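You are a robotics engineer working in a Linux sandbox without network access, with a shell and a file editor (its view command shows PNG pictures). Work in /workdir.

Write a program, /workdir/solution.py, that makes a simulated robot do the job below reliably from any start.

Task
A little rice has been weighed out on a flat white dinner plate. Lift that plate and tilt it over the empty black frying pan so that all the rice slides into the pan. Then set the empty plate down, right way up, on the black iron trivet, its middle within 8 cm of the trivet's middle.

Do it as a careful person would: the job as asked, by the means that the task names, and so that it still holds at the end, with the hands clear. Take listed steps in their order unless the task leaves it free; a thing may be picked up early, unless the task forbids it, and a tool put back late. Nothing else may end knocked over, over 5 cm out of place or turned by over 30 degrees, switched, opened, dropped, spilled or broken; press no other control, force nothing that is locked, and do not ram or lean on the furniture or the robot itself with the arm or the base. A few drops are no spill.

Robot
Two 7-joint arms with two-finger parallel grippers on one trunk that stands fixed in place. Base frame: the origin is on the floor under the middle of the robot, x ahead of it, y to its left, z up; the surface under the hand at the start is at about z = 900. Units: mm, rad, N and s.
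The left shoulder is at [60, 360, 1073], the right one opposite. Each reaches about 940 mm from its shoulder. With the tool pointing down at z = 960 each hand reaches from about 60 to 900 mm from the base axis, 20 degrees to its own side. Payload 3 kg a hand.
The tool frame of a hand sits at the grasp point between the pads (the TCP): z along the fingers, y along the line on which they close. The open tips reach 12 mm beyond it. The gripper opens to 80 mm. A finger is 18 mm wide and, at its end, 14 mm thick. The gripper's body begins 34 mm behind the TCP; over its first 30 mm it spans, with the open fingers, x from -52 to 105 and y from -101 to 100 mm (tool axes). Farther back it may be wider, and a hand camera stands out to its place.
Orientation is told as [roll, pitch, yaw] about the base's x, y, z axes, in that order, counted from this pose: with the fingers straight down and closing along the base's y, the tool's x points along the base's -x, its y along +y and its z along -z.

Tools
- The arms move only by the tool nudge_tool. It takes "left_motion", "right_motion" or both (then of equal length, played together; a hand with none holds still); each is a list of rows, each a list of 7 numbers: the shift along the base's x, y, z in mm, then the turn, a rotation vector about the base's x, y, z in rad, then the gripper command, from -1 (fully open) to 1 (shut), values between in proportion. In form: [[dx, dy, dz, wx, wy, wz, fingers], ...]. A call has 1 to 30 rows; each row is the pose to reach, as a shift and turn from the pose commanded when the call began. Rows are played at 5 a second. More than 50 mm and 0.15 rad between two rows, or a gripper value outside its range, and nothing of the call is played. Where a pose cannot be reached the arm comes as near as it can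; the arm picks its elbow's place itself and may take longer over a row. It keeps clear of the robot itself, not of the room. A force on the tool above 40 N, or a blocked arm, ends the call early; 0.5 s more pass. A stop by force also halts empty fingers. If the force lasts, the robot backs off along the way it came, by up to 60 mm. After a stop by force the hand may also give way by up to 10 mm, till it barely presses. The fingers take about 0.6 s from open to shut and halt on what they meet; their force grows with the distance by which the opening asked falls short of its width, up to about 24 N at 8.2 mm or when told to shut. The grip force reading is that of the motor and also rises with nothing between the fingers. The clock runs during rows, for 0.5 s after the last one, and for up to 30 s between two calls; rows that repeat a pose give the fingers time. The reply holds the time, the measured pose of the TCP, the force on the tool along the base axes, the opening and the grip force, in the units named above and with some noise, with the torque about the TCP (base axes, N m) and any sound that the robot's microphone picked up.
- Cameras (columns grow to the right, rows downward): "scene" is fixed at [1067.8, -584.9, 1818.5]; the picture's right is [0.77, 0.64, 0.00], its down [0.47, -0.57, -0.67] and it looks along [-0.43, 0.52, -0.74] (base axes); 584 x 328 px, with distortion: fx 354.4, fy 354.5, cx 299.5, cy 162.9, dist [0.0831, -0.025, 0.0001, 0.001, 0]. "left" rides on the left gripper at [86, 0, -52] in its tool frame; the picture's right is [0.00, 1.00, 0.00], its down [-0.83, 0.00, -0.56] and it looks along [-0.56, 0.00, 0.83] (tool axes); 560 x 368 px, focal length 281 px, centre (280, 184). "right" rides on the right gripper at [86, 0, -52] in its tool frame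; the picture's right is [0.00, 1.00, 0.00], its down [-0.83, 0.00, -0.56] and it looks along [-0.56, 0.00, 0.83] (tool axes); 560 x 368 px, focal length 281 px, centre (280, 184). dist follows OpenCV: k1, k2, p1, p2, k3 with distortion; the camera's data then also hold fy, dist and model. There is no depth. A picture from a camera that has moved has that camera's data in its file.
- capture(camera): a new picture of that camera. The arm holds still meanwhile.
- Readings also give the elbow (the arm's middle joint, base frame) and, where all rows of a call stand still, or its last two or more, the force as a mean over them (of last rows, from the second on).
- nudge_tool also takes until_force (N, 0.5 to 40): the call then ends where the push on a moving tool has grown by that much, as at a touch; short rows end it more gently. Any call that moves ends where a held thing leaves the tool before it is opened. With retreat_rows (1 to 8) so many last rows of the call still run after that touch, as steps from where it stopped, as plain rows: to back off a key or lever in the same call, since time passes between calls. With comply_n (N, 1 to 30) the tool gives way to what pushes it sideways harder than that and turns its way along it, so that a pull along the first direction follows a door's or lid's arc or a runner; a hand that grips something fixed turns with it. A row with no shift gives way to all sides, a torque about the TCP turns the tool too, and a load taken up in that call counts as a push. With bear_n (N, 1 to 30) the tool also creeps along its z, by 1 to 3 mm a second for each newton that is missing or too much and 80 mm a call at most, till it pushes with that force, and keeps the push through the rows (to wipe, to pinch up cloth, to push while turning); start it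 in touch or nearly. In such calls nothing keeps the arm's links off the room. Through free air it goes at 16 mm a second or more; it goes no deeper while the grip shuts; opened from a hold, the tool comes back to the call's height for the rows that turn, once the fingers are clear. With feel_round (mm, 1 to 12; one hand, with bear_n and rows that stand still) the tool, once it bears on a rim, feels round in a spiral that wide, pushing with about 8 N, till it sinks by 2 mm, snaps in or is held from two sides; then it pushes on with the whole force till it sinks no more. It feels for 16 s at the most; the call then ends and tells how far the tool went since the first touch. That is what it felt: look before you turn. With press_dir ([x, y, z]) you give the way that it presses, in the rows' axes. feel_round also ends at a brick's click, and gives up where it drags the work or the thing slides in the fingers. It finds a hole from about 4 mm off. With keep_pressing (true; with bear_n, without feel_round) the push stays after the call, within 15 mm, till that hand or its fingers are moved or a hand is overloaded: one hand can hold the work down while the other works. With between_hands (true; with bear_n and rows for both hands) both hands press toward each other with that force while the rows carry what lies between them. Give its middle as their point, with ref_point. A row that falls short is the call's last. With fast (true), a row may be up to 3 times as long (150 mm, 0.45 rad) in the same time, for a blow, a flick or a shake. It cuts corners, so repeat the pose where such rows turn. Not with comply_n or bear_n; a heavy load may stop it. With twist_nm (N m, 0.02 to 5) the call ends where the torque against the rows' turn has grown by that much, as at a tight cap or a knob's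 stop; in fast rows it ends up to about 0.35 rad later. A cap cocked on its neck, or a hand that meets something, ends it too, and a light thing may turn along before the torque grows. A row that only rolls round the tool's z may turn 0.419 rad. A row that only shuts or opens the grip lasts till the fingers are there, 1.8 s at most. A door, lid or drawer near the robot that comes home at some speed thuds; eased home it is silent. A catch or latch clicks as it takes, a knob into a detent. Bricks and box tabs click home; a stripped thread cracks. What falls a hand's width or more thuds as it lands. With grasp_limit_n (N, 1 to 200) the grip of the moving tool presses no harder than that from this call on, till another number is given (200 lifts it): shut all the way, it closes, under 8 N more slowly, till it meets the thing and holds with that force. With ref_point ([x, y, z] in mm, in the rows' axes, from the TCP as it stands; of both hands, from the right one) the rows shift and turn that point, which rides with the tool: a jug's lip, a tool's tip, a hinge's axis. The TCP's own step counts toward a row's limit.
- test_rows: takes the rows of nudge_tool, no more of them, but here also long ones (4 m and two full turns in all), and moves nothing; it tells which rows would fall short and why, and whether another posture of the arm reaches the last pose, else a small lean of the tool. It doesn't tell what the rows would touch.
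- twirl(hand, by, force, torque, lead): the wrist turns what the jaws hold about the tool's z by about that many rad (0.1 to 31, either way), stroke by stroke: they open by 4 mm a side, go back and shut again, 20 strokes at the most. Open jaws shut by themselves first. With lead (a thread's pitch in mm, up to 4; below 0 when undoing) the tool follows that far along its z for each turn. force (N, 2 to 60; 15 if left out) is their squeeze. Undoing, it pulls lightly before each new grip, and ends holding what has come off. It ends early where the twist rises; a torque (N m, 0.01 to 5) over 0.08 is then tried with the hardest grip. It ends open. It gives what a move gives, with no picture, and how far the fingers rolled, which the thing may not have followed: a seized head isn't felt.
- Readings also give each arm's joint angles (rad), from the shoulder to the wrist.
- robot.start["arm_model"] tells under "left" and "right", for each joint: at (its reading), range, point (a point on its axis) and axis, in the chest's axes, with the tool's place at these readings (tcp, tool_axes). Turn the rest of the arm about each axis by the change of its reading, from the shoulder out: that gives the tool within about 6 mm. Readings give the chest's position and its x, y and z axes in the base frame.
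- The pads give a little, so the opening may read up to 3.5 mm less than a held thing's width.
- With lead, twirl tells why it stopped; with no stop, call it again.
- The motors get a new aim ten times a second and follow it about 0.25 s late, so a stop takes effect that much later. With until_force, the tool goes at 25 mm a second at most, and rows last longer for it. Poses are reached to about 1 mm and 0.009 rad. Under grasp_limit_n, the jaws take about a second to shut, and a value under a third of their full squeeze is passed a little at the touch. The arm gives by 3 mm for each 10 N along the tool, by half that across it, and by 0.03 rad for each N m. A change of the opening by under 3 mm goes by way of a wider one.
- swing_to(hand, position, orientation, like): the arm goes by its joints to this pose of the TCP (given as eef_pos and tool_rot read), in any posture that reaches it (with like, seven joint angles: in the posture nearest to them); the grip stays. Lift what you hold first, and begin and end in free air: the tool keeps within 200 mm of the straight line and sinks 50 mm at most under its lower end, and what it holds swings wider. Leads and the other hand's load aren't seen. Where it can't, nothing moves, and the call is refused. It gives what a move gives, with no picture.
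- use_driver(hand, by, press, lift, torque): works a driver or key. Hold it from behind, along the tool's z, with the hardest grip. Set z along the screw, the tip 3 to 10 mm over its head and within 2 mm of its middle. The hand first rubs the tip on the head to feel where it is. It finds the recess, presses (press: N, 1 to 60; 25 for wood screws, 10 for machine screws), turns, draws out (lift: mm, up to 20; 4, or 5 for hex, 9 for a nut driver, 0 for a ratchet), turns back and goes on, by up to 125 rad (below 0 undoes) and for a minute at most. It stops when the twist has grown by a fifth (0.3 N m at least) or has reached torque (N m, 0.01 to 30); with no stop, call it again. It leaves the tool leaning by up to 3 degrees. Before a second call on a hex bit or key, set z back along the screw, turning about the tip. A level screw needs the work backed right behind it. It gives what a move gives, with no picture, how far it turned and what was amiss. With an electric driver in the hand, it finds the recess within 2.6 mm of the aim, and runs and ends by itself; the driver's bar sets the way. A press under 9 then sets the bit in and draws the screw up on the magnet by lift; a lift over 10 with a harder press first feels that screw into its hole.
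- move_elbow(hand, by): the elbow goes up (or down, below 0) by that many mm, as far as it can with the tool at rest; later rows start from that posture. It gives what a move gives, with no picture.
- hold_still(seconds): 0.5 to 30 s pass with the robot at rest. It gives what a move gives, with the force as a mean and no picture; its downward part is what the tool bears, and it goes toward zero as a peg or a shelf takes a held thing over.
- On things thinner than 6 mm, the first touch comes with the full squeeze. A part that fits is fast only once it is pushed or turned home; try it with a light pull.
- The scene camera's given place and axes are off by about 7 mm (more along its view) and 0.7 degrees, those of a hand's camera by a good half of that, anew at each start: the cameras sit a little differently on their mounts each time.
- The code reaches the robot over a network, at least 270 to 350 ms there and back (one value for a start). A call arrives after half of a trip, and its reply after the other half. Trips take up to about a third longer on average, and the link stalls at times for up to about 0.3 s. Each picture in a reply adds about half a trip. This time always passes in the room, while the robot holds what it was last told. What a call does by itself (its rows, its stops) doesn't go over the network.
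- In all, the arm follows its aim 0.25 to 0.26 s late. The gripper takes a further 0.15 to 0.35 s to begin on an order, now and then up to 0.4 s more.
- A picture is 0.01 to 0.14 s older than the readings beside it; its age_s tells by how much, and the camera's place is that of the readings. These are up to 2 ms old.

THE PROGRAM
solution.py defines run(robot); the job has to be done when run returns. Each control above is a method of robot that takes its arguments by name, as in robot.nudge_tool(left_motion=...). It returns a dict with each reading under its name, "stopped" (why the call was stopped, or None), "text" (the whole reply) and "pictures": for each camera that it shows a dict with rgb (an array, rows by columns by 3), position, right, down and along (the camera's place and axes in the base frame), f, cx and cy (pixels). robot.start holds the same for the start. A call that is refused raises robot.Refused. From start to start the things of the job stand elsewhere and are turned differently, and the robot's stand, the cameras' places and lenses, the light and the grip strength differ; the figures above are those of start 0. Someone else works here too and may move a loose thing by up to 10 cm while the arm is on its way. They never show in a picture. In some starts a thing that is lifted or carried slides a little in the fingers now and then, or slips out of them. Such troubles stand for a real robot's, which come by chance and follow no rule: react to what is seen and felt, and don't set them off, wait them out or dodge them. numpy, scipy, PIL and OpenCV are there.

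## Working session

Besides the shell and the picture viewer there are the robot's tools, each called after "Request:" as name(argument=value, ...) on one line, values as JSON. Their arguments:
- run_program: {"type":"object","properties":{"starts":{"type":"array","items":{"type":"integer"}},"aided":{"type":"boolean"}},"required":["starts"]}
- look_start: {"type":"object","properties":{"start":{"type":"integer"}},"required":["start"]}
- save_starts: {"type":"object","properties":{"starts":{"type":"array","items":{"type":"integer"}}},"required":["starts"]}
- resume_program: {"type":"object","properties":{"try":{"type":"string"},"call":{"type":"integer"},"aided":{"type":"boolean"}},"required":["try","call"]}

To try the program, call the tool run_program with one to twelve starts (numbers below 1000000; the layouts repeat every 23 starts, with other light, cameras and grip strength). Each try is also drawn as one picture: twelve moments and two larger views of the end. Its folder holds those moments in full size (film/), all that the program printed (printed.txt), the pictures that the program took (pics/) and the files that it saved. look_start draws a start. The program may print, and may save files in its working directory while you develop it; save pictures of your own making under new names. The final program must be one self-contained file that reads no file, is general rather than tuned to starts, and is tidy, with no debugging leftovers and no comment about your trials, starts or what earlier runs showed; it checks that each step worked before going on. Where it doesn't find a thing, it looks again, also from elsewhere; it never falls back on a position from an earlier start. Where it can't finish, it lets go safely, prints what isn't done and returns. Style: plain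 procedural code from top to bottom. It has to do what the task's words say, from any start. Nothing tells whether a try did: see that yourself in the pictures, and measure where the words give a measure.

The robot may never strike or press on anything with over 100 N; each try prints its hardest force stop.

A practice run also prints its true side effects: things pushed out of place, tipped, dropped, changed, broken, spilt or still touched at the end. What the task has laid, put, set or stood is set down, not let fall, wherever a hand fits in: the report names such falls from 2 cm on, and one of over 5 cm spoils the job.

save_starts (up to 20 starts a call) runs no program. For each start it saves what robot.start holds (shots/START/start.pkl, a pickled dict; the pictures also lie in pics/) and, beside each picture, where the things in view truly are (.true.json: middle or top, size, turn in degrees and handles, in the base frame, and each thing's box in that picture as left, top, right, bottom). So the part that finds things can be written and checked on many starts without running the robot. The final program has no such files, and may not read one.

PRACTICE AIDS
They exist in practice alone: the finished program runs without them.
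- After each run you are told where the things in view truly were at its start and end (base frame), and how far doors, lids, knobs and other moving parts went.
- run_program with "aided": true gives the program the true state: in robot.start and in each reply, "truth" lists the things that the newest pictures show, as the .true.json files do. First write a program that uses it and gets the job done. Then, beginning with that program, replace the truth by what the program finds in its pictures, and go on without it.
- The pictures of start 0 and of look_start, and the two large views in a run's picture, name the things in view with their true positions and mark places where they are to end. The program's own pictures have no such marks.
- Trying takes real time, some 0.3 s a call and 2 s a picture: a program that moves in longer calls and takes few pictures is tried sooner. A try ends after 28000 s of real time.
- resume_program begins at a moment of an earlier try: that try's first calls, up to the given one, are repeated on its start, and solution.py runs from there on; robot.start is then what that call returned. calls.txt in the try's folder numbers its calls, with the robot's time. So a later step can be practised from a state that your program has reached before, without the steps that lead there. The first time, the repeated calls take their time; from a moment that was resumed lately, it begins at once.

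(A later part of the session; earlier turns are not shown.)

```bash
cd /workdir && ls && cat main.py
```

```text
a1.py
dev.py
e1.py
e2.py
e3.py
e4.py
e5.py
e6.py
e7.py
e8.py
k1.py
k2.py
k3.py
k4.py
lib0.py
lib1.py
m0.png
m1.png
m2.png
m3.png
main.py
mont.py
o1.py
p1.py
pics
runs
see.py
shots
show.py
show2.py
solution.py
spy.py
start0
t1.py
t2.py
t3.py
t4.py
t5.py
t6.py
t7.py
v1.py
v2.py
z1.py
"""Pour the rice from the plate into the frying pan, then set the plate on the trivet.

One hand takes the plate by its rim, reaching in level from beyond the counter's front edge.
The camera of the other hand watches. Lengths are in mm, azimuths in rad, pitch and tilt in degrees.
Places on the counter are kept with z = 0.
"""
from types import SimpleNamespace

import cv2
import numpy as np
from scipy.ndimage import grey_closing
from scipy.optimize import least_squares
from scipy.spatial.transform import Rotation

UP = np.array([0.0, 0.0, 1.0])
COUNTER = 900.0
STAND_TOP = COUNTER + 18.0  # top of the scale and of the trivet
PLATE_RADIUS, RIM_TOP = 135.5, STAND_TOP + 24.5
PAN_RADIUS, PAN_TOP, FLOOR_RADIUS, PAN_FLOOR = 141.0, COUNTER + 50.0, 113.0, COUNTER + 4.0
BAR_PITCH = 20.3
CELL = 3.0  # of the maps of the counter
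EDGE_BLUR = 5.0  # the stone's colour bleeds this far past its edge

SHOULDERS = {"left": np.array([60.0, 360.0, 0.0]), "right": np.array([60.0, -360.0, 0.0])}
LEVEL_POSTURES = {"left": [0.08, 0.18, 0.07, 2.51, 2.38, 1.0, -1.27], "right": [1.2, 0.3, 0.0, 2.1, -1.87, 1.38, 0.8]}
WATCH_POSTURES = {"left": None, "right": [-0.6, 0.2, 0.0, 1.3, 0.0, 1.4, 0.5]}
TOOL_DOWN = np.diag([-1.0, 1.0, -1.0])
CAMERA_PLACE = np.array([86.0, 0.0, -52.0])
CAMERA_AXES = np.array([[0.0, 1.0, 0.0], [-0.8272, 0.0, -0.562], [-0.562, 0.0, 0.8272]])
PALM = 34.0  # from the grasp point back to the gripper's body
FAR_LIP = 2 * PLATE_RADIUS - PALM  # from the grasp point to the far side of a plate held at full depth
LEVEL_PITCH = -6  # makes up for the droop of the plate in the fingers
EMPTY_PITCH = 25  # the empty plate is carried sloping, so that it levers less on the fingers

# Ways to pour, best first: steepest pitch, turn from the arm's line (degrees), lip short of the pan's middle.
POURS = [(104, 62, 15), (104, 62, 35), (100, 55, 45), (96, 48, 55), (90, 42, 60), (84, 40, 65), (76, 30, 65)]


class Unfinished(Exception):
    """The job cannot go on."""


class Slipped(Unfinished):
    """The plate has left the fingers."""


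def heading(azimuth):
    return np.array([np.cos(azimuth), np.sin(azimuth), 0.0])


def bearing(vector):
    return np.arctan2(vector[1], vector[0])


def distance(one, other):
    return np.linalg.norm((one - other)[:2])


# ---------------------------------------------------------------- seeing

def project(picture, points):
    """Pixel places of points of the base frame; NaN for those out of view."""
    ray = points - np.asarray(picture["position"])
    depth = ray @ np.asarray(picture["along"])
    depth = np.where(depth > 20, depth, np.nan)
    x, y = ray @ np.asarray(picture["right"]) / depth, ray @ np.asarray(picture["down"]) / depth
    if picture.get("dist") is not None:
        k1, k2, p1, p2, k3 = picture["dist"]
        r2 = np.where(x * x + y * y < 1.6, x * x + y * y, np.nan)
        gain = 1 + k1 * r2 + k2 * r2 ** 2 + k3 * r2 ** 3
        x, y = x * gain + 2 * p1 * x * y + p2 * (r2 + 2 * x * x), y * gain + 2 * p2 * x * y + p1 * (r2 + 2 * y * y)
    return np.stack([picture["cx"] + picture["f"] * x, picture["cy"] + picture.get("fy", picture["f"]) * y], -1)


def sample(image, pixels):
    """Values of the image at a two-dimensional array of pixel places, and which of them lie inside it."""
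    pixels = np.nan_to_num(pixels, nan=-9.0).clip(-9, 9999).astype(np.float32)
    inside = (pixels > 1).all(-1) & (pixels[..., 0] < image.shape[1] - 2) & (pixels[..., 1] < image.shape[0] - 2)
    return cv2.remap(image, pixels[..., 0], pixels[..., 1], cv2.INTER_LINEAR, borderMode=cv2.BORDER_REPLICATE), inside


def grey(picture):
    return cv2.GaussianBlur(np.asarray(picture["rgb"], np.float32).mean(2), (0, 0), 0.6) + 8


def map_grid(centre, half):
    steps = CELL * np.arange(-int(half / CELL), int(half / CELL) + 1)
    return centre + np.stack(np.meshgrid(steps, steps, [0.0], indexing="ij"), -1)[:, :, 0]


def kernel_grid(half):
    """x, y and radius of the cells of a filter kernel."""
    x, y, _ = map_grid(0.0, half).transpose(2, 0, 1)
    return x, y, np.hypot(x, y)


def top_view(picture, grid, height):
    """Log brightness of the level plane at this height, and where it is in view."""
    view, seen = sample(grey(picture), project(picture, grid + height * UP))
    return np.log(view), seen.astype(np.float32)


def blur(view, mm):
    return cv2.GaussianBlur(view, (0, 0), mm / CELL)


def match(view, kernel):
    return cv2.filter2D(view.astype(np.float32), -1, kernel, borderType=cv2.BORDER_CONSTANT)


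def disc_mean(view, radius):
    disc = kernel_grid(radius)[2] <= radius
    return match(view, disc / disc.sum())


def speckle(view):
    """Near 1 on the granite, near 0 on smooth things."""
    return np.minimum(np.abs(blur(view, 2.0) - blur(view, 6.0)) / 0.04, 1.0)


def circle_votes(view, seen, radius, softness, order):
    """How well the edges round each place run along a circle: order 1 bright inside, order 2 either way."""
    smooth = blur(view, 2.5)
    slope = cv2.Sobel(smooth, -1, 0, 1) + 1j * cv2.Sobel(smooth, -1, 1, 0)
    slope = (slope / np.hypot(np.abs(slope), softness)) ** order * seen
    x, y, r = kernel_grid(radius + 24)
    line, band = (np.exp(-0.5 * ((r - radius) / width) ** 2) for width in (3.0, 10.0))
    kernel = (line / line.sum() - band / band.sum()) * (-np.exp(1j * np.arctan2(y, x))) ** order
    return (match(slope.real, kernel.real) + match(slope.imag, kernel.imag)).clip(0)


# The three maps are scaled so that chance likenesses stay under about 1.

def plate_map(picture, grid):
    """A white disc."""
    view, seen = top_view(picture, grid, RIM_TOP)
    white = (view > np.log(np.median(grey(picture))) + 0.35) * seen
    return circle_votes(view, seen, PLATE_RADIUS, 0.5, 1) * disc_mean(white, 125) / 0.13


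def pan_map(picture, grid):
    """A rim above a lighter floor, smooth inside and not white."""
    view, seen = top_view(picture, grid, PAN_TOP)
    rim = circle_votes(view, seen, PAN_RADIUS, 0.12, 2)
    floor = circle_votes(*top_view(picture, grid, PAN_FLOOR), FLOOR_RADIUS, 0.12, 1)
    dark = view < np.log(np.percentile(grey(picture), 99)) - 0.5
    return np.sqrt(rim * floor) * disc_mean((1 - speckle(view)) * dark * seen, 130) / 0.06


def trivet_map(picture, grid):
    """Parallel bars within a ring."""
    view, seen = top_view(picture, grid, STAND_TOP)
    detail = (view - blur(view, 9.0)) * seen
    detail /= np.sqrt(blur(detail ** 2, 12.0)) + 0.02
    x, y, r = kernel_grid(96)
    score = 0.0
    for turn in np.arange(0, np.pi, np.pi / 30):
        bars = np.cos((x * np.cos(turn) + y * np.sin(turn)) * 2 * np.pi / BAR_PITCH)
        pattern = np.where(r < 76, bars, np.where(r < 95, np.cos((r - 85) * np.pi / 10), 0.0))
        score = np.maximum(score, match(detail, pattern / np.abs(pattern).sum()))
    return score / 0.32


def find(score_map, pictures, near=None):
    """The best find in these pictures, near a given place or anywhere in reach, and its picture; else None twice."""
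    centre, reach = (np.array([600.0, 0.0, 0.0]), 650) if near is None else (near, 140)
    grid = map_grid(centre, reach + 150)
    best, found = 1.25 if near is None else 1.0, (None, None)
    for picture in pictures:
        score = score_map(picture, grid) * (np.linalg.norm(grid - centre, axis=-1) < reach)
        if score.max() > best:
            best, found = score.max(), (grid[np.unravel_index(score.argmax(), score.shape)], picture)
    return found


def rim_points(centre, normal=UP):
    normal = normal / np.linalg.norm(normal)
    first = np.cross(normal, [0.0, 1.0, 0.0])
    first /= np.linalg.norm(first)
    angles = np.arange(120)[:, None] * np.pi / 60
    return centre + PLATE_RADIUS * (np.cos(angles) * first + np.sin(angles) * np.cross(normal, first))


def rim_edges(picture, rim, reach):
    """For each rim point: the nearest bright-to-dark edge in the picture, its outward direction and its contrast."""
    pixels = project(picture, rim)
    outward = (np.roll(pixels, -1, 0) - np.roll(pixels, 1, 0)) @ [[0, 1], [-1, 0]]
    sense = np.sign(np.sum(outward * (pixels - project(picture, rim.mean(0))), 1))
    outward *= (sense / np.linalg.norm(outward, axis=1))[:, None]
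    steps = np.arange(-reach - 1, reach + 1.1, 0.25)
    profile, inside = sample(grey(picture), pixels[:, None] + steps[:, None] * outward[:, None])
    drop = profile[:, :-8] - profile[:, 8:]
    contrast = drop.max(1) / profile.max(1) * inside.all(1)
    return pixels + steps[4:-4][drop.argmax(1)][:, None] * outward, outward, contrast


def fit_rim(picture, rim_of, values, reach):
    """Adjust the values that rim_of takes till its rim lies on the plate's outline; None if it does not."""
    for width in (reach, 3):
        edges, outward, contrast = rim_edges(picture, rim_of(values), width)
        good = contrast > 0.12
        if good.sum() < 40:
            return None
        fit = least_squares(lambda v: np.nan_to_num(np.sum((project(picture, rim_of(v)) - edges) * outward, 1)[good]),
                            values, loss="cauchy", f_scale=0.5)
        values = fit.x
    return values if np.sum(np.abs(fit.fun) < 1.0) >= 40 else None


def standing_plate(picture, near):
    """The middle of a plate that stands level at the height of the scale; None if the picture shows none."""
    place, _ = find(plate_map, [picture], near)
    centre = None if place is None else fit_rim(picture, rim_points, place + RIM_TOP * UP, 6)
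    return None if centre is None else centre * [1, 1, 0]


def granite_view(picture, grid):
    """How much each place has the colour and grain of the stone round the grid's middle, and where it is in view."""
    rgb, seen = sample(np.asarray(picture["rgb"], np.float32), project(picture, grid + COUNTER * UP))
    colour = np.log(blur(rgb, 3.0) + 8)
    tint = colour[..., [0, 2]] - colour[..., [1]]
    grain = blur(speckle(colour[..., 1]), 9.0) * seen
    radius = np.linalg.norm(grid - grid.mean((0, 1)), axis=-1)
    stone = (radius > 160) & (radius < 400) & (grain > 0.5)
    offset = tint - (np.median(tint[stone], 0) if stone.any() else 1.0)
    likeness = np.exp(-0.5 * np.sum(offset ** 2, -1) / 0.05 ** 2) * np.minimum(grain / 0.3, 1.0)
    return likeness.astype(np.float32), seen.astype(np.float32)


def counter_edge(pictures, plate):
    """Azimuth from the counter's front edge inward and the plate's distance from that edge; None if not seen."""
    azimuths, depths, half = bearing(plate) + np.radians(np.arange(-85, 85.1, 0.5)), np.arange(40, 300, CELL), 540
    along, across = np.meshgrid(np.r_[-480:-150:6, 150:480:6], depths)
    votes = np.zeros((len(azimuths), len(depths) - 4))
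    for picture in pictures:
        centre, _ = find(plate_map, [picture], plate)
        if centre is None:
            continue
        granite, seen = granite_view(picture, map_grid(centre, half))
        for row, azimuth in enumerate(azimuths):
            offsets = along[..., None] * heading(azimuth + np.pi / 2) - across[..., None] * heading(azimuth)
            cells = (offsets[..., 1::-1] + half) / CELL
            value, weight = sample(granite, cells)[0], sample(seen, cells)[0]
            votes[row] += ((value[:-4] - value[4:]) * weight[:-4] * weight[4:]).mean(1).clip(0) ** 2
    row, column = np.unravel_index(votes.argmax(), votes.shape)
    return (azimuths[row], depths[column + 2] - EDGE_BLUR) if votes.max() > 0.25 ** 2 else None


def rice_on_plate(picture, grip):
    """Whether dark specks lie on the plate that is held at this pose; None if its face is not made out."""
    def rim_of(values):
        axes = grip[1] @ Rotation.from_euler("xz", [-values[0], values[1]], degrees=True).as_matrix()
        return rim_points(grip[0] + axes @ values[2:], axes[:, 1])

    guesses = [np.array([droop, 0.0, 0.0, -5.0, depth]) for droop in range(-10, 28, 2) for depth in (105.0, 120.0)]
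    values = fit_rim(picture, rim_of, max(guesses, key=lambda v: np.nansum(rim_edges(picture, rim_of(v), 3)[2])), 6)
    if values is None:
        return None
    rim = rim_of(values)
    centre = rim.mean(0)
    spokes = np.stack([np.interp(np.arange(0, 120, 0.25), np.arange(120), part, period=120) for part in (rim - centre).T], 1)
    face = centre + np.arange(0.3, 0.975, 0.0125)[:, None, None] * spokes
    view, seen = sample(np.log(grey(picture)), project(picture, face))
    darker = grey_closing(view, size=(1, 15), mode="wrap") - view
    return bool(np.sum((darker > 0.12) & seen & (np.linalg.norm(face - grip[0], axis=-1) > 90)) >= 4)


# ---------------------------------------------------------------- moving

def measured_pose(reply, side):
    turn = Rotation.from_euler("xyz", reply[side + "_tool_rot"]).as_matrix()
    return np.array(reply[side + "_eef_pos"], float), turn @ TOOL_DOWN


def grip_width(hand):
    return hand.reply[hand.side + "_grip_width"]


def load(hand):
    return -hand.reply[hand.side + "_ft_force"][2]


def holds_plate(hand):
    """The fingers are shut, and there is something between them or they bear the plate's weight."""
    return hand.opening == 0 and (grip_width(hand) > 0.8 or load(hand) > 4.0)


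def edgewise(azimuth, pitch):
    """Tool axes with the fingers along the azimuth, pitched down, one finger above the other."""
    along = heading(azimuth) * np.cos(np.radians(pitch)) - UP * np.sin(np.radians(pitch))
    right = heading(azimuth - np.pi / 2)
    return np.stack([right, np.cross(along, right), along], 1)


def camera_pose(place, target, down):
    """The pose that puts a hand's camera at this place, looking at the target."""
    along = (target - place) / np.linalg.norm(target - place)
    right = np.cross(down, along)
    right /= np.linalg.norm(right)
    axes = Rotation.from_matrix(np.stack([right, np.cross(along, right), along], 1) @ CAMERA_AXES).as_matrix()
    return place - axes @ CAMERA_PLACE, axes


def swing(robot, hand, pose, posture=None):
    """Go to a far pose by the joints; False if that cannot be done."""
    options = {} if posture is None else {"like": posture}
    orientation = Rotation.from_matrix(pose[1] @ TOOL_DOWN).as_euler("xyz")
    try:
        hand.reply = robot.swing_to(hand=hand.side, position=pose[0].tolist(), orientation=orientation.tolist(), **options)
    except robot.Refused:
        return False
    arrived = np.linalg.norm(measured_pose(hand.reply, hand.side)[0] - pose[0]) < 10
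    hand.pose = pose if arrived else measured_pose(hand.reply, hand.side)
    return arrived


def rows(hand, poses):
    place, axes = hand.pose
    motion = [[*(p - place).tolist(), *Rotation.from_matrix(a @ axes.T).as_rotvec().tolist(), 1.0 - hand.opening / 40.0]
              for p, a in poses]
    return {hand.side + "_motion": motion}


def reachable(robot, hand, poses):
< truncated lines 369-432 >
...      if found is None]
        if not missing:
            return SimpleNamespace(plate=plate, pan=pan, trivet=trivet, azimuth=edge[0], inward=heading(edge[0]),
                                   left=heading(edge[0] + np.pi / 2), edge=None, trims={})
        if not lookouts:
            raise Unfinished("the " + " and the ".join(missing) + " could not be found")
        side, place, target = lookouts.pop(0)
        if swing(robot, hands[side], camera_pose(place, target, heading(0.0))):
            pictures.append(capture(robot, side))


def choose_hands(hands, world):
    """The hand that best reaches the plate, the pan and the trivet, and the other one."""
    def strain(side):
        shoulder = SHOULDERS[side]
        return max(distance(world.pan, shoulder) / 830, distance(world.trivet, shoulder) / 1000,
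                   distance(world.plate - 330 * world.inward, shoulder) / 660)
    return [hands[side] for side in sorted(hands, key=strain)]


def post_watcher(robot, watcher, world):
    """Put the free hand where it is out of the way and sees the pan and the plate."""
    for spread in (1.0, 0.8, 0.6):
        if watcher.side == "right":
            place = world.pan + spread * 380 * heading(np.radians(-100)) + (COUNTER + 470) * UP
            pose = camera_pose(place, world.pan + (COUNTER + 150) * UP, UP)
        else:
            place = world.plate - 60 * world.inward + spread * 130 * world.left + (COUNTER + 580) * UP
            pose = camera_pose(place, (world.plate + world.pan) / 2 + (COUNTER + 30) * UP, -UP)
        if swing(robot, watcher, pose, WATCH_POSTURES[watcher.side]):
            return
    raise Unfinished("the free hand cannot get out of the way")


def look(robot, cameras, world):
    """New pictures; the cameras that stand still are put right by how they saw the plate."""
    pictures = [dict(capture(robot, camera)) for camera in cameras]
    for camera, picture in zip(cameras, pictures):
        picture["position"] = np.asarray(picture["position"]) + world.trims.get(camera, 0.0)
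    return pictures


def viewing_pose(plate, azimuth):
    """Before and above the plate, with all of it in the hand camera's picture."""
    place = plate - 190 * heading(azimuth) - 90 * heading(azimuth + np.pi / 2) + (COUNTER + 290) * UP
    return place, edgewise(azimuth, 45)


def approach_plate(robot, hand, watcher, world):
    """Measure the plate from close by and bring the open fingers before its rim, anew if it is moved meanwhile."""
    cameras = [watcher.side, "scene"]
    for _ in range(5):
        hand.opening = 80
        move(robot, hand, [viewing_pose(world.plate, world.azimuth)])
        *pictures, close = look(robot, cameras + [hand.side], world)
        plate = standing_plate(close, world.plate)
        if plate is None:
            plate, _ = find(plate_map, pictures + [close])
            if plate is None:
                break
            world.plate = plate
            continue
        world.plate = plate
        if world.edge is None:
            edge = counter_edge(pictures + [close], plate)
            if edge is None:
                continue
            world.edge = plate @ world.inward - edge[1]
        if plate @ world.inward - world.edge > 165 or distance(plate, world.pan) < PAN_RADIUS:
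            raise Unfinished("the plate lies where the fingers cannot get under its rim")
        before = [find(plate_map, [picture], plate)[0] for picture in pictures]
        hand.opening = 16
        axes = edgewise(world.azimuth, 12)
        before_rim = plate - 114 * world.inward + RIM_TOP * UP - 45 * axes[:, 2], axes
        move(robot, hand, [shifted(before_rim, 70 * UP - 15 * world.inward), before_rim])
        after = [find(plate_map, [picture], plate)[0] for picture in look(robot, cameras, world)]
        if all(a is None or b is None or distance(a, b) < 9 for a, b in zip(before, after)):
            for camera, seen in zip(cameras, after):
                if seen is not None:
                    world.trims[camera] = world.trims.get(camera, 0.0) + plate - seen
            return
        move(robot, hand, [shifted(before_rim, 90 * UP - 40 * world.inward)], speed=60, until_force=10)
    raise Unfinished("the plate is not seen standing on the scale")


def draw_plate_out(robot, hand, world):
    """Pinch the rim and draw the plate out over the scale's front, so that a finger fits deep under it."""
    at_rim = shifted(hand.pose, 45 * hand.pose[1][:, 2])
    if not move(robot, hand, [at_rim], speed=25, until_force=6):
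        return False
    set_fingers(robot, hand, 0)
    if not 0.8 < grip_width(hand) < 8:
        return False
    # The plate's foot is steered to the left, past the scale's button.
    pull = max(0.0, world.plate @ world.inward - world.edge - 81) * (0.5 * world.left - world.inward)
    move(robot, hand, [shifted(at_rim, pull)], speed=40)
    world.plate = world.plate + (hand.pose[0] - at_rim[0]) * [1, 1, 0]
    return grip_width(hand) > 0.8


def grip_deep(robot, hand, world):
    """Slide the fingers in till the rim meets the palm, and shut them on the plate's thick part."""
    set_fingers(robot, hand, 18)
    deep = world.plate - (PLATE_RADIUS - PALM - 6) * world.inward + (RIM_TOP - 9.3) * UP, edgewise(world.azimuth, 3)
    if not move(robot, hand, [shifted(deep, 2 * UP - 17 * world.inward)], speed=25, spin=0.3, until_force=8):
        return False
    move(robot, hand, [deep], speed=15, until_force=6)
    set_fingers(robot, hand, 0)
    return grip_width(hand) > 4.0


def take_plate(robot, hand, watcher, world):
    for _ in range(3):
        approach_plate(robot, hand, watcher, world)
        if draw_plate_out(robot, hand, world) and grip_deep(robot, hand, world):
            grip = hand.pose[0]
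            carry(robot, hand, [(grip + 40 * UP, edgewise(world.azimuth, -3))], speed=45)
            carry(robot, hand, [(grip + 165 * UP, edgewise(world.azimuth, LEVEL_PITCH))])
            return
        withdraw(robot, hand)
        world.edge -= 5
    raise Unfinished("the fingers got no hold of the plate")


def withdraw(robot, hand):
    """Open the fingers, draw them straight back off the rim and rise."""
    set_fingers(robot, hand, 18)
    back = -heading(bearing(hand.pose[1][:, 0]) + np.pi / 2)
    move(robot, hand, [shifted(hand.pose, 2 * UP - 50 * hand.pose[1][:, 2])], speed=40)
    move(robot, hand, [shifted(hand.pose, 100 * UP + 15 * back)])


def lip_pose(lip, azimuth, pitch, tilt, height):
    """The pose that has the far side of the plate over the place lip, at this height above the counter."""
    tilt = np.radians(tilt)
    reach = heading(azimuth) * (FAR_LIP * np.cos(tilt) + 6 * np.sin(tilt)) + UP * (6 * np.cos(tilt) - FAR_LIP * np.sin(tilt))
    return lip + (COUNTER + height) * UP - reach, edgewise(azimuth, pitch)


def flick(hanging, azimuth, pitch, strength):
    """The two ends of a swing of the hanging plate from the wrist."""
    return [(hanging[0] + end * 24 * heading(azimuth), edgewise(azimuth, pitch - end * 4.2)) for end in (strength, -strength)]


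def plan_pour(robot, hand, pan):
    """The steepest pour in reach. The plate droops in the fingers, the more the nearer it is to level."""
    line = bearing(pan - SHOULDERS[hand.side])
    for steepest, turn, short in POURS:
        azimuth, lip = line - np.radians(turn), pan - short * heading(line - np.radians(turn) / 2)
        stages = [(LEVEL_PITCH, 10, 165), (5, 27, 105), (25, 41, 65), (45, 49, 44), (55, 51, 42), (65, 56, 40),
                  (75, 66, 40), (steepest, steepest - 9, 40)]
        path = [lip_pose(lip, azimuth, *stage) for stage in stages]
        if reachable(robot, hand, path[::2] + flick(path[-1], azimuth, steepest + 1, 1.0)):
            rising = [lip_pose(lip, azimuth, *stage) for stage in [(65, 56, 60), (45, 45, 85), (EMPTY_PITCH, 38, 115)]]
            return SimpleNamespace(azimuth=azimuth, steepest=steepest, over=path[0], tipping=path[1:4],
                                   emptying=path[4:], rising=rising)
    raise Unfinished("the pan is out of reach")


def go_over_pan(robot, hand, watcher, world):
    """Carry the plate level over the pan, following the pan if it has been moved."""
    lifted = hand.pose
    for _ in range(5):
        pour = plan_pour(robot, hand, world.pan)
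        carry(robot, hand, [pour.over], speed=170)
        pan, _ = find(pan_map, look(robot, [watcher.side], world), world.pan)
        if pan is None:
            pan, _ = find(pan_map, look(robot, [hand.side, "scene"], world), world.pan)
        if pan is not None and distance(pan, world.pan) < 14:
            return pour
        if pan is None:
            carry(robot, hand, [lifted], speed=170)
            pan, _ = find(pan_map, look(robot, [watcher.side, "scene"], world))
            if pan is None:
                break
            if distance(pan, world.pan) < 14:
                carry(robot, hand, [pour.over], speed=170)
                return pour
        world.pan = pan
    raise Unfinished("the pan is not seen any more")


def pour_rice(robot, hand, watcher, world):
    """Tip the plate till it hangs in the pan, shake off what clings, and look whether it is empty."""
    pour = go_over_pan(robot, hand, watcher, world)
    carry(robot, hand, pour.tipping, spin=0.4)
    for strength in (0.7 if pour.steepest >= 100 else 1.0, 1.0, 1.0):
        carry(robot, hand, pour.emptying, spin=0.25)
        play(robot, hand, flick(hand.pose, pour.azimuth, pour.steepest, strength) * 3 + [hand.pose] * 2)
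        carry(robot, hand, pour.rising, speed=170, spin=0.5)
        left_over = rice_on_plate(look(robot, [watcher.side], world)[0], hand.pose)
        if left_over is None:
            left_over = rice_on_plate(look(robot, ["scene"], world)[0], hand.pose)
        if not left_over:
            return True
    return False


def landing_path(grip, azimuth, carry_pitch):
    """From the carry down to level: the plate's far side stays low while the hand comes down."""
    low_pitch = min(carry_pitch + 3, 5)
    stages = [(60, 215, carry_pitch), (60, 160, carry_pitch), (20, 85, low_pitch), (6, 38, low_pitch), (0, 14, 7), (0, -6, 8)]
    return [(grip + ahead * heading(azimuth) + height * UP, edgewise(azimuth, pitch)) for ahead, height, pitch in stages]


def plan_landing(robot, hand, world, target, margin):
    """A way to lay the plate near the target with the gripper's body staying before the counter's edge."""
    for turn in np.radians([0, 15, -15, 30, -30, 40]):
        azimuth = world.azimuth + turn
        grip = target - 108 * heading(azimuth) + (RIM_TOP - 8.5) * UP
        body = grip @ world.inward - PALM * np.cos(turn) + 31 * abs(np.sin(turn))
        excess = max(0.0, body + margin - world.edge)
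        path = landing_path(grip - excess * world.inward, azimuth, EMPTY_PITCH)
        if excess < 62 and reachable(robot, hand, path + [shifted(path[-1], 14 * UP - 50 * heading(azimuth))]):
            return path
    raise Unfinished("there is no way to set the plate down on the trivet")


def land_plate(robot, hand, path):
    """Lower the plate by feel and let go once it stands; False, and up again, if it does not come to stand."""
    move(robot, hand, path[1:3], speed=90)
    move(robot, hand, path[3:5], speed=25, until_force=9)
    if hand.pose[0][2] < path[4][0][2] + 6:
        for _ in range(3):
            move(robot, hand, path[5:], speed=10, until_force=5)
            play(robot, hand, [hand.pose] * 2)
            if load(hand) < 2.5:
                withdraw(robot, hand)
                return True
    carry(robot, hand, path[2::-1], speed=80)
    return False


def set_on_trivet(robot, hand, watcher, world):
    """Carry the plate over the trivet, following the trivet if it has been moved, and set it down."""
    trivet, _ = find(trivet_map, look(robot, [watcher.side, "scene"], world), world.trivet)
    world.trivet = world.trivet if trivet is None else trivet
    halfway = world.plate - 50 * world.inward + (COUNTER + 260) * UP, edgewise(world.azimuth, EMPTY_PITCH)
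    carry(robot, hand, [halfway], speed=170, spin=0.5)
    margin = 8
    for _ in range(6):
        path = plan_landing(robot, hand, world, world.trivet, margin)
        carry(robot, hand, path[:1], speed=170)
        trivet, _ = find(trivet_map, look(robot, [hand.side, watcher.side, "scene"], world), world.trivet)
        if trivet is not None and distance(trivet, world.trivet) > 22:
            world.trivet = trivet
            continue
        if land_plate(robot, hand, path):
            return
        margin += 10
    raise Unfinished("the plate does not come to stand on the trivet")


def plate_on_trivet(robot, hand, watcher, world):
    """Whether the plate is seen standing level over the trivet's middle."""
    hand.opening = 80
    move(robot, hand, [viewing_pose(world.trivet, bearing(hand.pose[1][:, 0]) + np.pi / 2)])
    for camera in (hand.side, watcher.side, "scene"):
        plate = standing_plate(look(robot, [camera], world)[0], world.trivet)
        if plate is not None:
            return distance(plate, world.trivet) < 75
    return False


def put_back(robot, hand, world):
    """Set a plate that is still held down where it was taken from."""
    grip = world.plate - 108 * world.inward + (RIM_TOP - 8.5) * UP
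    path = landing_path(grip, world.azimuth, LEVEL_PITCH)
    move(robot, hand, [shifted(hand.pose, 80 * UP)], until_force=15)
    try:
        carry(robot, hand, path[:1])
        land_plate(robot, hand, path)
    except Unfinished as trouble:
        print(f"The plate could not be put back: {trouble}.")


def run(robot):
    hands = {side: SimpleNamespace(side=side, pose=measured_pose(robot.start, side), opening=80, reply=robot.start)
             for side in SHOULDERS}
    hand, poured = None, False
    try:
        world = survey(robot, hands)
        hand, watcher = choose_hands(hands, world)
        post_watcher(robot, watcher, world)
        if not swing(robot, hand, viewing_pose(world.plate, world.azimuth), LEVEL_POSTURES[hand.side]):
            raise Unfinished("the hand cannot get to the plate")
        for _ in range(4):
            try:
                take_plate(robot, hand, watcher, world)
                poured = poured or pour_rice(robot, hand, watcher, world)
                set_on_trivet(robot, hand, watcher, world)
            except Slipped:
                withdraw(robot, hand)
                if not poured:
                    continue
            if plate_on_trivet(robot, hand, watcher, world):
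                print("Done." if poured else "Not done: some rice seems to cling to the plate still.")
                return
        raise Unfinished("the plate did not get to the trivet in four tries")
    except Unfinished as trouble:
        if hand is not None and holds_plate(hand):
            put_back(robot, hand, world)
        print(f"Not done: {'' if poured else 'pouring the rice and '}setting the plate on the trivet, because {trouble}.")
```

```bash
cd /workdir && cat spy.py && cat t7.py && cat dev.py && cat t6.py && ls runs | tail -30
```

```text
# ======== practice harness ========
import builtins, pickle, time as _time, traceback
np.set_printoptions(precision=1, suppress=True, linewidth=200)
_LOG = open('log.txt', 'w')
_K = {}
_N = [0]
def _log(*a): builtins.print(*a, file=_LOG, flush=True)
def _tag(p): return p.get('tag', '0')
def _truth(r):
    for t in r.get('truth', []) or []:
        c = np.array(t.get('centre', t.get('top')), float); c[2] = 0
        if t['name'] == 'frying pan': c = c - 88 * heading(np.radians(t['yaw']))
        if t['name'] in ('frying pan', 'trivet', 'kitchen scale') and t['name'] in _K and np.linalg.norm(c - _K[t['name']]) > 3:
            _log('MOVED', t['name'], c - _K[t['name']]); builtins.print('MOVED', t['name'], c - _K[t['name']])
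        _K[t['name']] = c
def _rep(tag, r, h):
    p, R = measured_pose(r, h); pit = np.degrees(np.arctan2(-R[2, 2], -R[2, 1]))
    s = f"{_N[0]:3d} {tag:16s} t{r['clock']:5.1f} {p.round()} pit{pit:4.0f} Fz{r[h+'_ft_force'][2]:5.1f} T{(np.array(r[h+'_ft_torque'])@R)[0]:5.2f} w{r[h+'_grip_width']:4.1f} f{r[h+'_gripper_force']:3.0f}"
    for t in r.get('truth', []) or []:
        if t['name'] == 'dinner plate':
            d = (np.array(t['centre']) - p) @ R
            s += f" | tilt{t['tilt']:3.0f} dist{np.linalg.norm(d):6.1f} side{d[0]:3.0f}"
    extra = [l[:110] for l in r['text'].split('\n') if not l.startswith(('left_', 'right_', 'chest', 'clock')) and 'allow a turn' not in l and 'mean' not in l]
    _log(s, *extra); _truth(r)
class _Spy:
    def __init__(s, robot): s.r = robot; s.start = robot.start; s.Refused = robot.Refused
    def _who(s): return [f.name for f in traceback.extract_stack() if f.name not in ('play', 'move', 'carry', 'set_fingers', 'swing', '_who', 'nudge_tool', 'swing_to', 'wrapped')][-1][:16]
    def nudge_tool(s, **k):
        _N[0] += 1; r = s.r.nudge_tool(**k); _rep(s._who(), r, 'left' if 'left_motion' in k else 'right'); return r
    def swing_to(s, **k):
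        _N[0] += 1
        try: r = s.r.swing_to(**k)
        except s.Refused as e: _log('REFUSED', k, e); builtins.print('REFUSED', k['hand']); raise
        _rep('swing', r, k['hand']); _log('      joints', np.array(r[k['hand'] + '_joint angles'])); return r
    def test_rows(s, **k):
        _N[0] += 1; r = s.r.test_rows(**k)
        if 'every row is in reach' not in r['text']: _log('      test:', r['text'][:160].replace('\n', ' '))
        return r
    def capture(s, **k):
        _N[0] += 1; r = s.r.capture(**k); r['pictures'][k['camera']]['tag'] = f"{_N[0]:03d}_{k['camera']}"; _truth(r); return r
def _wrap(name, tell):
    f = globals()[name]
    def wrapped(*a, **k):
        out = f(*a, **k); tell(a, out); return out
    globals()[name] = wrapped
_NAMES = {'plate_map': 'dinner plate', 'pan_map': 'frying pan', 'trivet_map': 'trivet'}
def _err(name, p): return '' if p is None or name not in _K else f'err{(p - _K[name])[:2]}'
_wrap('find', lambda a, o: _log('      find', a[0].__name__, [p.get('tag', '0') for p in a[1]], None if o[0] is None else (o[0][:2], o[1].get('tag')), _err(_NAMES[a[0].__name__], o[0])))
_wrap('standing_plate', lambda a, o: _log('      standing', o, _err('dinner plate', o)))
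_wrap('counter_edge', lambda a, o: _log('      edge', o and (round(np.degrees(o[0]), 1), o[1])))
_wrap('plan_pour', lambda a, o: builtins.print('pour', o.steepest, end='; '))
_wrap('plan_landing', lambda a, o: _log('      LANDING', round(np.degrees(bearing(o[-1][1][:, 2]))), 'edge', round(a[2].edge - _K0.get('plate', np.zeros(3)) @ a[2].inward)))
_wrap('take_plate', lambda a, o: None)
def _rice(a, o):
    pickle.dump((dict(a[0]), a[1]), open(f'rice_{a[0]["tag"]}.pkl', 'wb')); _log('      RICE', o); builtins.print('rice', o, end='; ')
_wrap('rice_on_plate', _rice)
_K0 = {}
_run = run
def run(robot):
    _truth(robot.start); _K0['plate'] = _K.get('dinner plate', np.zeros(3))
    try: _run(_Spy(robot))
    except Exception: _log(traceback.format_exc()); raise
from dev import load,things,loadpic
from main import *
np.set_printoptions(precision=1,suppress=True,linewidth=200)
for i in (16,19,7):
    s,th=load(i); o=things(th)[0]; p=loadpic(f'runs/016_start{i}/pics/007_left.png')
    place,_=find(plate_map,[p],o); values=place+RIM_TOP*UP
    for width in (6,3):
        edges,outward,contrast=rim_edges(p,rim_points(values),width); good=contrast>0.12
        f=lambda v: np.nan_to_num(np.sum((project(p,rim_points(v))-edges)*outward,1)[good])
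        fit=least_squares(f,values,loss='cauchy',f_scale=.5)
        print(i,width,good.sum(),fit.status,fit.nfev,fit.x-o,(np.abs(fit.fun)<1).sum()); print('   ',f(values)[::4]); print('   ',fit.fun[::4])
        values=fit.x
import json,pickle,numpy as np,cv2
from scipy.spatial.transform import Rotation as Rot
from PIL import Image
def load(i):
    s=pickle.load(open(f'/workdir/shots/{i}/start.pkl','rb'))
    th={}
    for c in ['scene','left','right']:
        for t in json.load(open(f'/workdir/shots/{i}/pics/000_{c}.true.json'))['things']: th[t['name']]=t
    return s,th
def loadpic(path):
    p=json.load(open(path[:-4]+'.json'))
    for k in ['position','right','down','along']: p[k]=np.array(p[k])
    p['rgb']=np.array(Image.open(path).convert('RGB'))
    return p
def project(p,P):
    d=np.asarray(P,float)-p['position']
    z=d@p['along']; x=d@p['right']/z; y=d@p['down']/z
    if 'dist' in p and p['dist'] is not None:
        k1,k2,p1,p2,k3=p['dist']; r2=x*x+y*y; g=1+k1*r2+k2*r2**2+k3*r2**3
        x,y=x*g+2*p1*x*y+p2*(r2+2*x*x), y*g+p1*(r2+2*y*y)+2*p2*x*y
    return np.stack([p['cx']+p['f']*x,p['cy']+p.get('fy',p['f'])*y],-1)
def frame(th):
    t=th['dinner plate']; a=np.radians(t['yaw']+90)
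    n=np.array([np.cos(a),np.sin(a),0]); u=np.array([-n[1],n[0],0])
    return np.array(t['centre'][:2]+[0.]),u,n
def ortho(p,o,u,n,z,ur=(-600,500),nr=(-250,450),res=1.0):
    U,N=np.meshgrid(np.arange(ur[1],ur[0],-res),np.arange(nr[1],nr[0],-res))
    P=o+U[...,None]*u+N[...,None]*n+np.array([0,0,z])
    q=project(p,P).astype(np.float32)
    return cv2.remap(p['rgb'],q[...,0],q[...,1],cv2.INTER_CUBIC)
def things(th):
    o,u,n=frame(th)
    t=th['frying pan']; a=np.radians(t['yaw']); c=np.array(t['centre'])-88*np.array([np.cos(a),np.sin(a),0])
    tr=np.array(th['trivet'].get('top',th['trivet'].get('centre')))
    return o,u,n,c,tr,a
class Arm:
    def __init__(s,start,hand):
        m=start['arm_model'][hand]; s.at=np.array(m['at']); s.rng=np.array(m['range'])
        C=np.array(start['chest axes']).T; c=np.array(start['chest position'])
        s.pt=np.array(m['point'])@C.T+c; s.ax=np.array(m['axis'])@C.T; s.ax/=np.linalg.norm(s.ax,axis=1)[:,None]
        s.tcp=C@m['tcp']+c; s.R=C@np.array(m['tool_axes']).T
    def fk(s,q):
        R=np.eye(3); t=np.zeros(3); P=[];A=[]
        for i in range(7):
            P.append(R@s.pt[i]+t); A.append(R@s.ax[i])
            Ri=Rot.from_rotvec(s.ax[i]*(q[i]-s.at[i])).as_matrix()
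            t=t+R@(s.pt[i]-Ri@s.pt[i]); R=R@Ri
        return R@s.tcp+t,R@s.R,np.array(P),np.array(A)
    def ik(s,p,R,q0,it=100,m=0.0):
        q=np.array(q0,float)
        for k in range(it):
            x,Rx,P,A=s.fk(q)
            e=np.r_[(p-x)/300,Rot.from_matrix(R@Rx.T).as_rotvec()]
            if np.abs(e).max()<1e-4: break
            J=np.vstack([np.cross(A,x-P).T/300,A.T])
            free=np.ones(7)
            for _ in range(3):
                Jf=J*free
                dq=Jf.T@np.linalg.solve(Jf@Jf.T+1e-3*np.eye(6),e)
                bad=((q+dq<s.rng[:,0]+m)|(q+dq>s.rng[:,1]-m))&(free>0)&((q<=s.rng[:,0]+m+1e-6)|(q>=s.rng[:,1]-m-1e-6))
                if not bad.any(): break
                free[bad]=0
            dq*=min(1,0.3/max(1e-9,np.abs(dq).max()))
            q=np.clip(q+dq,s.rng[:,0]+m,s.rng[:,1]-m)
        return q,np.linalg.norm(e[:3])*300,np.linalg.norm(e[3:])
def toolR(az,pitch,side):
    z=np.array([np.cos(az)*np.cos(pitch),np.sin(az)*np.cos(pitch),-np.sin(pitch)])
    x=side*np.array([-np.sin(az),np.cos(az),0])
    return np.stack([x,np.cross(z,x),z],1)
import sys,pickle,glob,re,main
from main import *
from PIL import Image,ImageDraw
src=open('main.py').read(); a=src.index('def rice_on_plate'); b=src.index('# ---------------------------------------------------------------- moving')
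code=re.sub(r'return bool\((.*)\)\n',r'return (\1),darker,face,values\n',src[a:b]).replace('def rice_on_plate','def dbg'); exec(code)
tiles=[]
for f in sum([sorted(glob.glob(g)) for g in sys.argv[1:]],[]):
    pic,pose=pickle.load(open(f,'rb')); out=dbg(pic,pose)
    if out is None: print(f,None); c=project(pic,pose[0]+110*pose[1][:,2]); d=np.zeros(pic['rgb'].shape[:2]); face=d; txt='None'
    else:
        r,d,face,v=out; c=np.argwhere(face).mean(0)[::-1]; txt=f'{r} {d.max():.2f} {(d>.08).sum()} {(d>.12).sum()}'; print(f,txt,v.round(0))
    x,y=np.nan_to_num(c).astype(int); S=80
    im=Image.fromarray(pic['rgb']).crop((x-S,y-S,x+S,y+S)).resize((300,300),Image.BICUBIC)
    m=np.dstack([np.clip(d*1500,0,255),np.clip(d*1500,0,255)*(d<.08),face*60]).astype(np.uint8)
    im2=Image.fromarray(m).crop((x-S,y-S,x+S,y+S)).resize((300,300),Image.NEAREST)
    T=Image.new('RGB',(600,300)); T.paste(im,(0,0)); T.paste(im2,(300,0)); ImageDraw.Draw(T).text((3,3),f[5:]+'  '+txt,fill='yellow'); tiles.append(T)
W=Image.new('RGB',(1800,300*((len(tiles)+2)//3)))
for j,T in enumerate(tiles): W.paste(T,(600*(j%3),300*(j//3)))
W.save('m0.png')
011_start0
012_start0
012_start5
012_start7
013_start1
013_start10
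013_start11
013_start12
013_start6
013_start7
013_start8
013_start9
014_start13
014_start14
015_start15
015_start16
015_start17
015_start18
015_start19
015_start20
015_start21
015_start22
015_start28
015_start30
016_start1
016_start16
016_start19
016_start28
016_start30
016_start7
```

```bash
cd /workdir && sed -n 300,380p main.py
```

```text
    axes = Rotation.from_matrix(np.stack([right, np.cross(along, right), along], 1) @ CAMERA_AXES).as_matrix()
    return place - axes @ CAMERA_PLACE, axes


def swing(robot, hand, pose, posture=None):
    """Go to a far pose by the joints; False if that cannot be done."""
    options = {} if posture is None else {"like": posture}
    orientation = Rotation.from_matrix(pose[1] @ TOOL_DOWN).as_euler("xyz")
    try:
        hand.reply = robot.swing_to(hand=hand.side, position=pose[0].tolist(), orientation=orientation.tolist(), **options)
    except robot.Refused:
        return False
    arrived = np.linalg.norm(measured_pose(hand.reply, hand.side)[0] - pose[0]) < 10
    hand.pose = pose if arrived else measured_pose(hand.reply, hand.side)
    return arrived


def rows(hand, poses):
    place, axes = hand.pose
    motion = [[*(p - place).tolist(), *Rotation.from_matrix(a @ axes.T).as_rotvec().tolist(), 1.0 - hand.opening / 40.0]
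              for p, a in poses]
    return {hand.side + "_motion": motion}


def reachable(robot, hand, poses):
    return "every row is in reach" in robot.test_rows(**rows(hand, poses))["text"]


def play(robot, hand, poses, **options):
    """Play one row for each pose; False if the hand was stopped or fell short."""
    for first in range(0, len(poses), 30):
        batch = poses[first:first + 30]
        hand.reply = robot.nudge_tool(**rows(hand, batch), **options)
        if hand.reply["stopped"] or "out of reach" in hand.reply["text"]:
            hand.pose = measured_pose(hand.reply, hand.side)
            return False
        hand.pose = batch[-1]
    return True


def move(robot, hand, poses, speed=150, spin=0.45, rest=0, **options):
    """Go through the poses at an even pace (mm/s, rad/s), easing in and out, and rest for some rows."""
    poses = [hand.pose] + poses
    shifts = [b[0] - a[0] for a, b in zip(poses, poses[1:])]
    turns = [Rotation.from_matrix(b[1] @ a[1].T).as_rotvec() for a, b in zip(poses, poses[1:])]
    times = np.cumsum([0] + [max(np.linalg.norm(s) / speed, np.linalg.norm(t) / spin, 1e-6) for s, t in zip(shifts, turns)])
    pace = np.convolve(np.ones(int(np.ceil(times[-1] * 5))), np.ones(3 if speed > 40 else 1))
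    path = []
    for time in np.cumsum(pace) / pace.sum() * times[-1]:
        leg = min(np.searchsorted(times, time, "right"), len(shifts)) - 1
        share = (time - times[leg]) / (times[leg + 1] - times[leg])
        path.append((poses[leg][0] + share * shifts[leg], Rotation.from_rotvec(share * turns[leg]).as_matrix() @ poses[leg][1]))
    return play(robot, hand, path + path[-1:] * rest, **options)


def carry(robot, hand, poses, **options):
    """Move with the plate, and make sure that it is still held."""
    arrived = move(robot, hand, poses, rest=2, **options)
    if not holds_plate(hand):
        raise Slipped("the plate slipped out of the fingers")
    if not arrived:
        raise Unfinished("the hand with the plate was stopped on its way")


def set_fingers(robot, hand, opening):
    hand.opening = opening
    play(robot, hand, [hand.pose] * 3)


def shifted(pose, shift):
    return pose[0] + shift, pose[1]


def capture(robot, camera):
    return robot.capture(camera=camera)["pictures"][camera]


# ---------------------------------------------------------------- the steps

def survey(robot, hands):
    """Find the three things and the counter's edge, looking from further places till all are seen."""
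```

```bash
cd /workdir && sed -i '1,2c from main import *\nfrom dev import load,things,loadpic' t7.py && python t7.py
```

```text
16 6 120 1 2 [  85.7   -9.  2143.4] 120
    [-4.5 -4.3 -4.3 -4.  -3.2 -3.3 -2.7 -2.  -1.5 -1.5 -1.  -1.3 -1.  -1.  -0.7 -0.8 -1.  -1.  -1.2 -1.  -1.2 -1.7 -1.7 -2.3 -3.  -2.7 -3.5 -3.3 -4.  -4. ]
    [0. 0. 0. 0. 0. 0. 0. 0. 0. 0. 0. 0. 0. 0. 0. 0. 0. 0. 0. 0. 0. 0. 0. 0. 0. 0. 0. 0. 0. 0.]
16 3 0 1 1 [  85.7   -9.  2143.4] 0
    []
    []
19 6 120 2 11 [  3.5  -4.  946.6] 113
    [-0.8 -1.  -1.3 -2.  -2.  -2.  -1.8 -1.8 -1.8 -1.7 -1.5 -2.  -1.8 -1.5 -1.7 -1.2 -1.2 -1.  -1.3 -1.  -0.7 -0.5 -0.3  0.3 -1.2 -6.  -2.5  0.3  0.5 -0.3]
    [-0.5 -0.4 -0.3 -0.6 -0.2  0.1  0.5  0.5  0.3  0.2  0.2 -0.4 -0.3 -0.2 -0.5 -0.1 -0.2 -0.  -0.3 -0.2 -0.   0.1  0.2  0.5 -1.2 -6.1 -2.8 -0.   0.3 -0.3]
19 3 120 4 5 [  3.5  -4.1 946.7] 120
    [-0.5 -0.3 -0.2  0.  -0.2  0.5  0.2  0.2  0.2  0.2  0.  -0.3  0.   0.  -0.3 -0.3 -0.2  0.  -0.3  0.  -0.2  0.   0.2  0.5  0.   0.5  0.2  0.   0.3  0. ]
    [-0.5 -0.2 -0.2  0.1 -0.2  0.6  0.3  0.3  0.3  0.3  0.1 -0.2  0.   0.  -0.2 -0.2 -0.2  0.  -0.3 -0.  -0.3 -0.   0.2  0.4 -0.1  0.4  0.2 -0.1  0.2 -0. ]
7 6 120 1 2 [-935.2 -184.  1628.8] 120
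    [-3.8 -3.7 -4.  -3.7 -4.  -3.2 -2.8 -2.  -1.5 -1.2 -0.7 -1.2 -0.7 -0.5 -0.7 -0.3 -0.5 -0.5 -0.5 -0.2 -0.7 -0.5 -0.3 -0.8 -1.5 -1.5 -2.2 -2.  -2.5 -3. ]
    [0. 0. 0. 0. 0. 0. 0. 0. 0. 0. 0. 0. 0. 0. 0. 0. 0. 0. 0. 0. 0. 0. 0. 0. 0. 0. 0. 0. 0. 0.]
7 3 0 1 1 [-935.2 -184.  1628.8] 0
    []
    []
```

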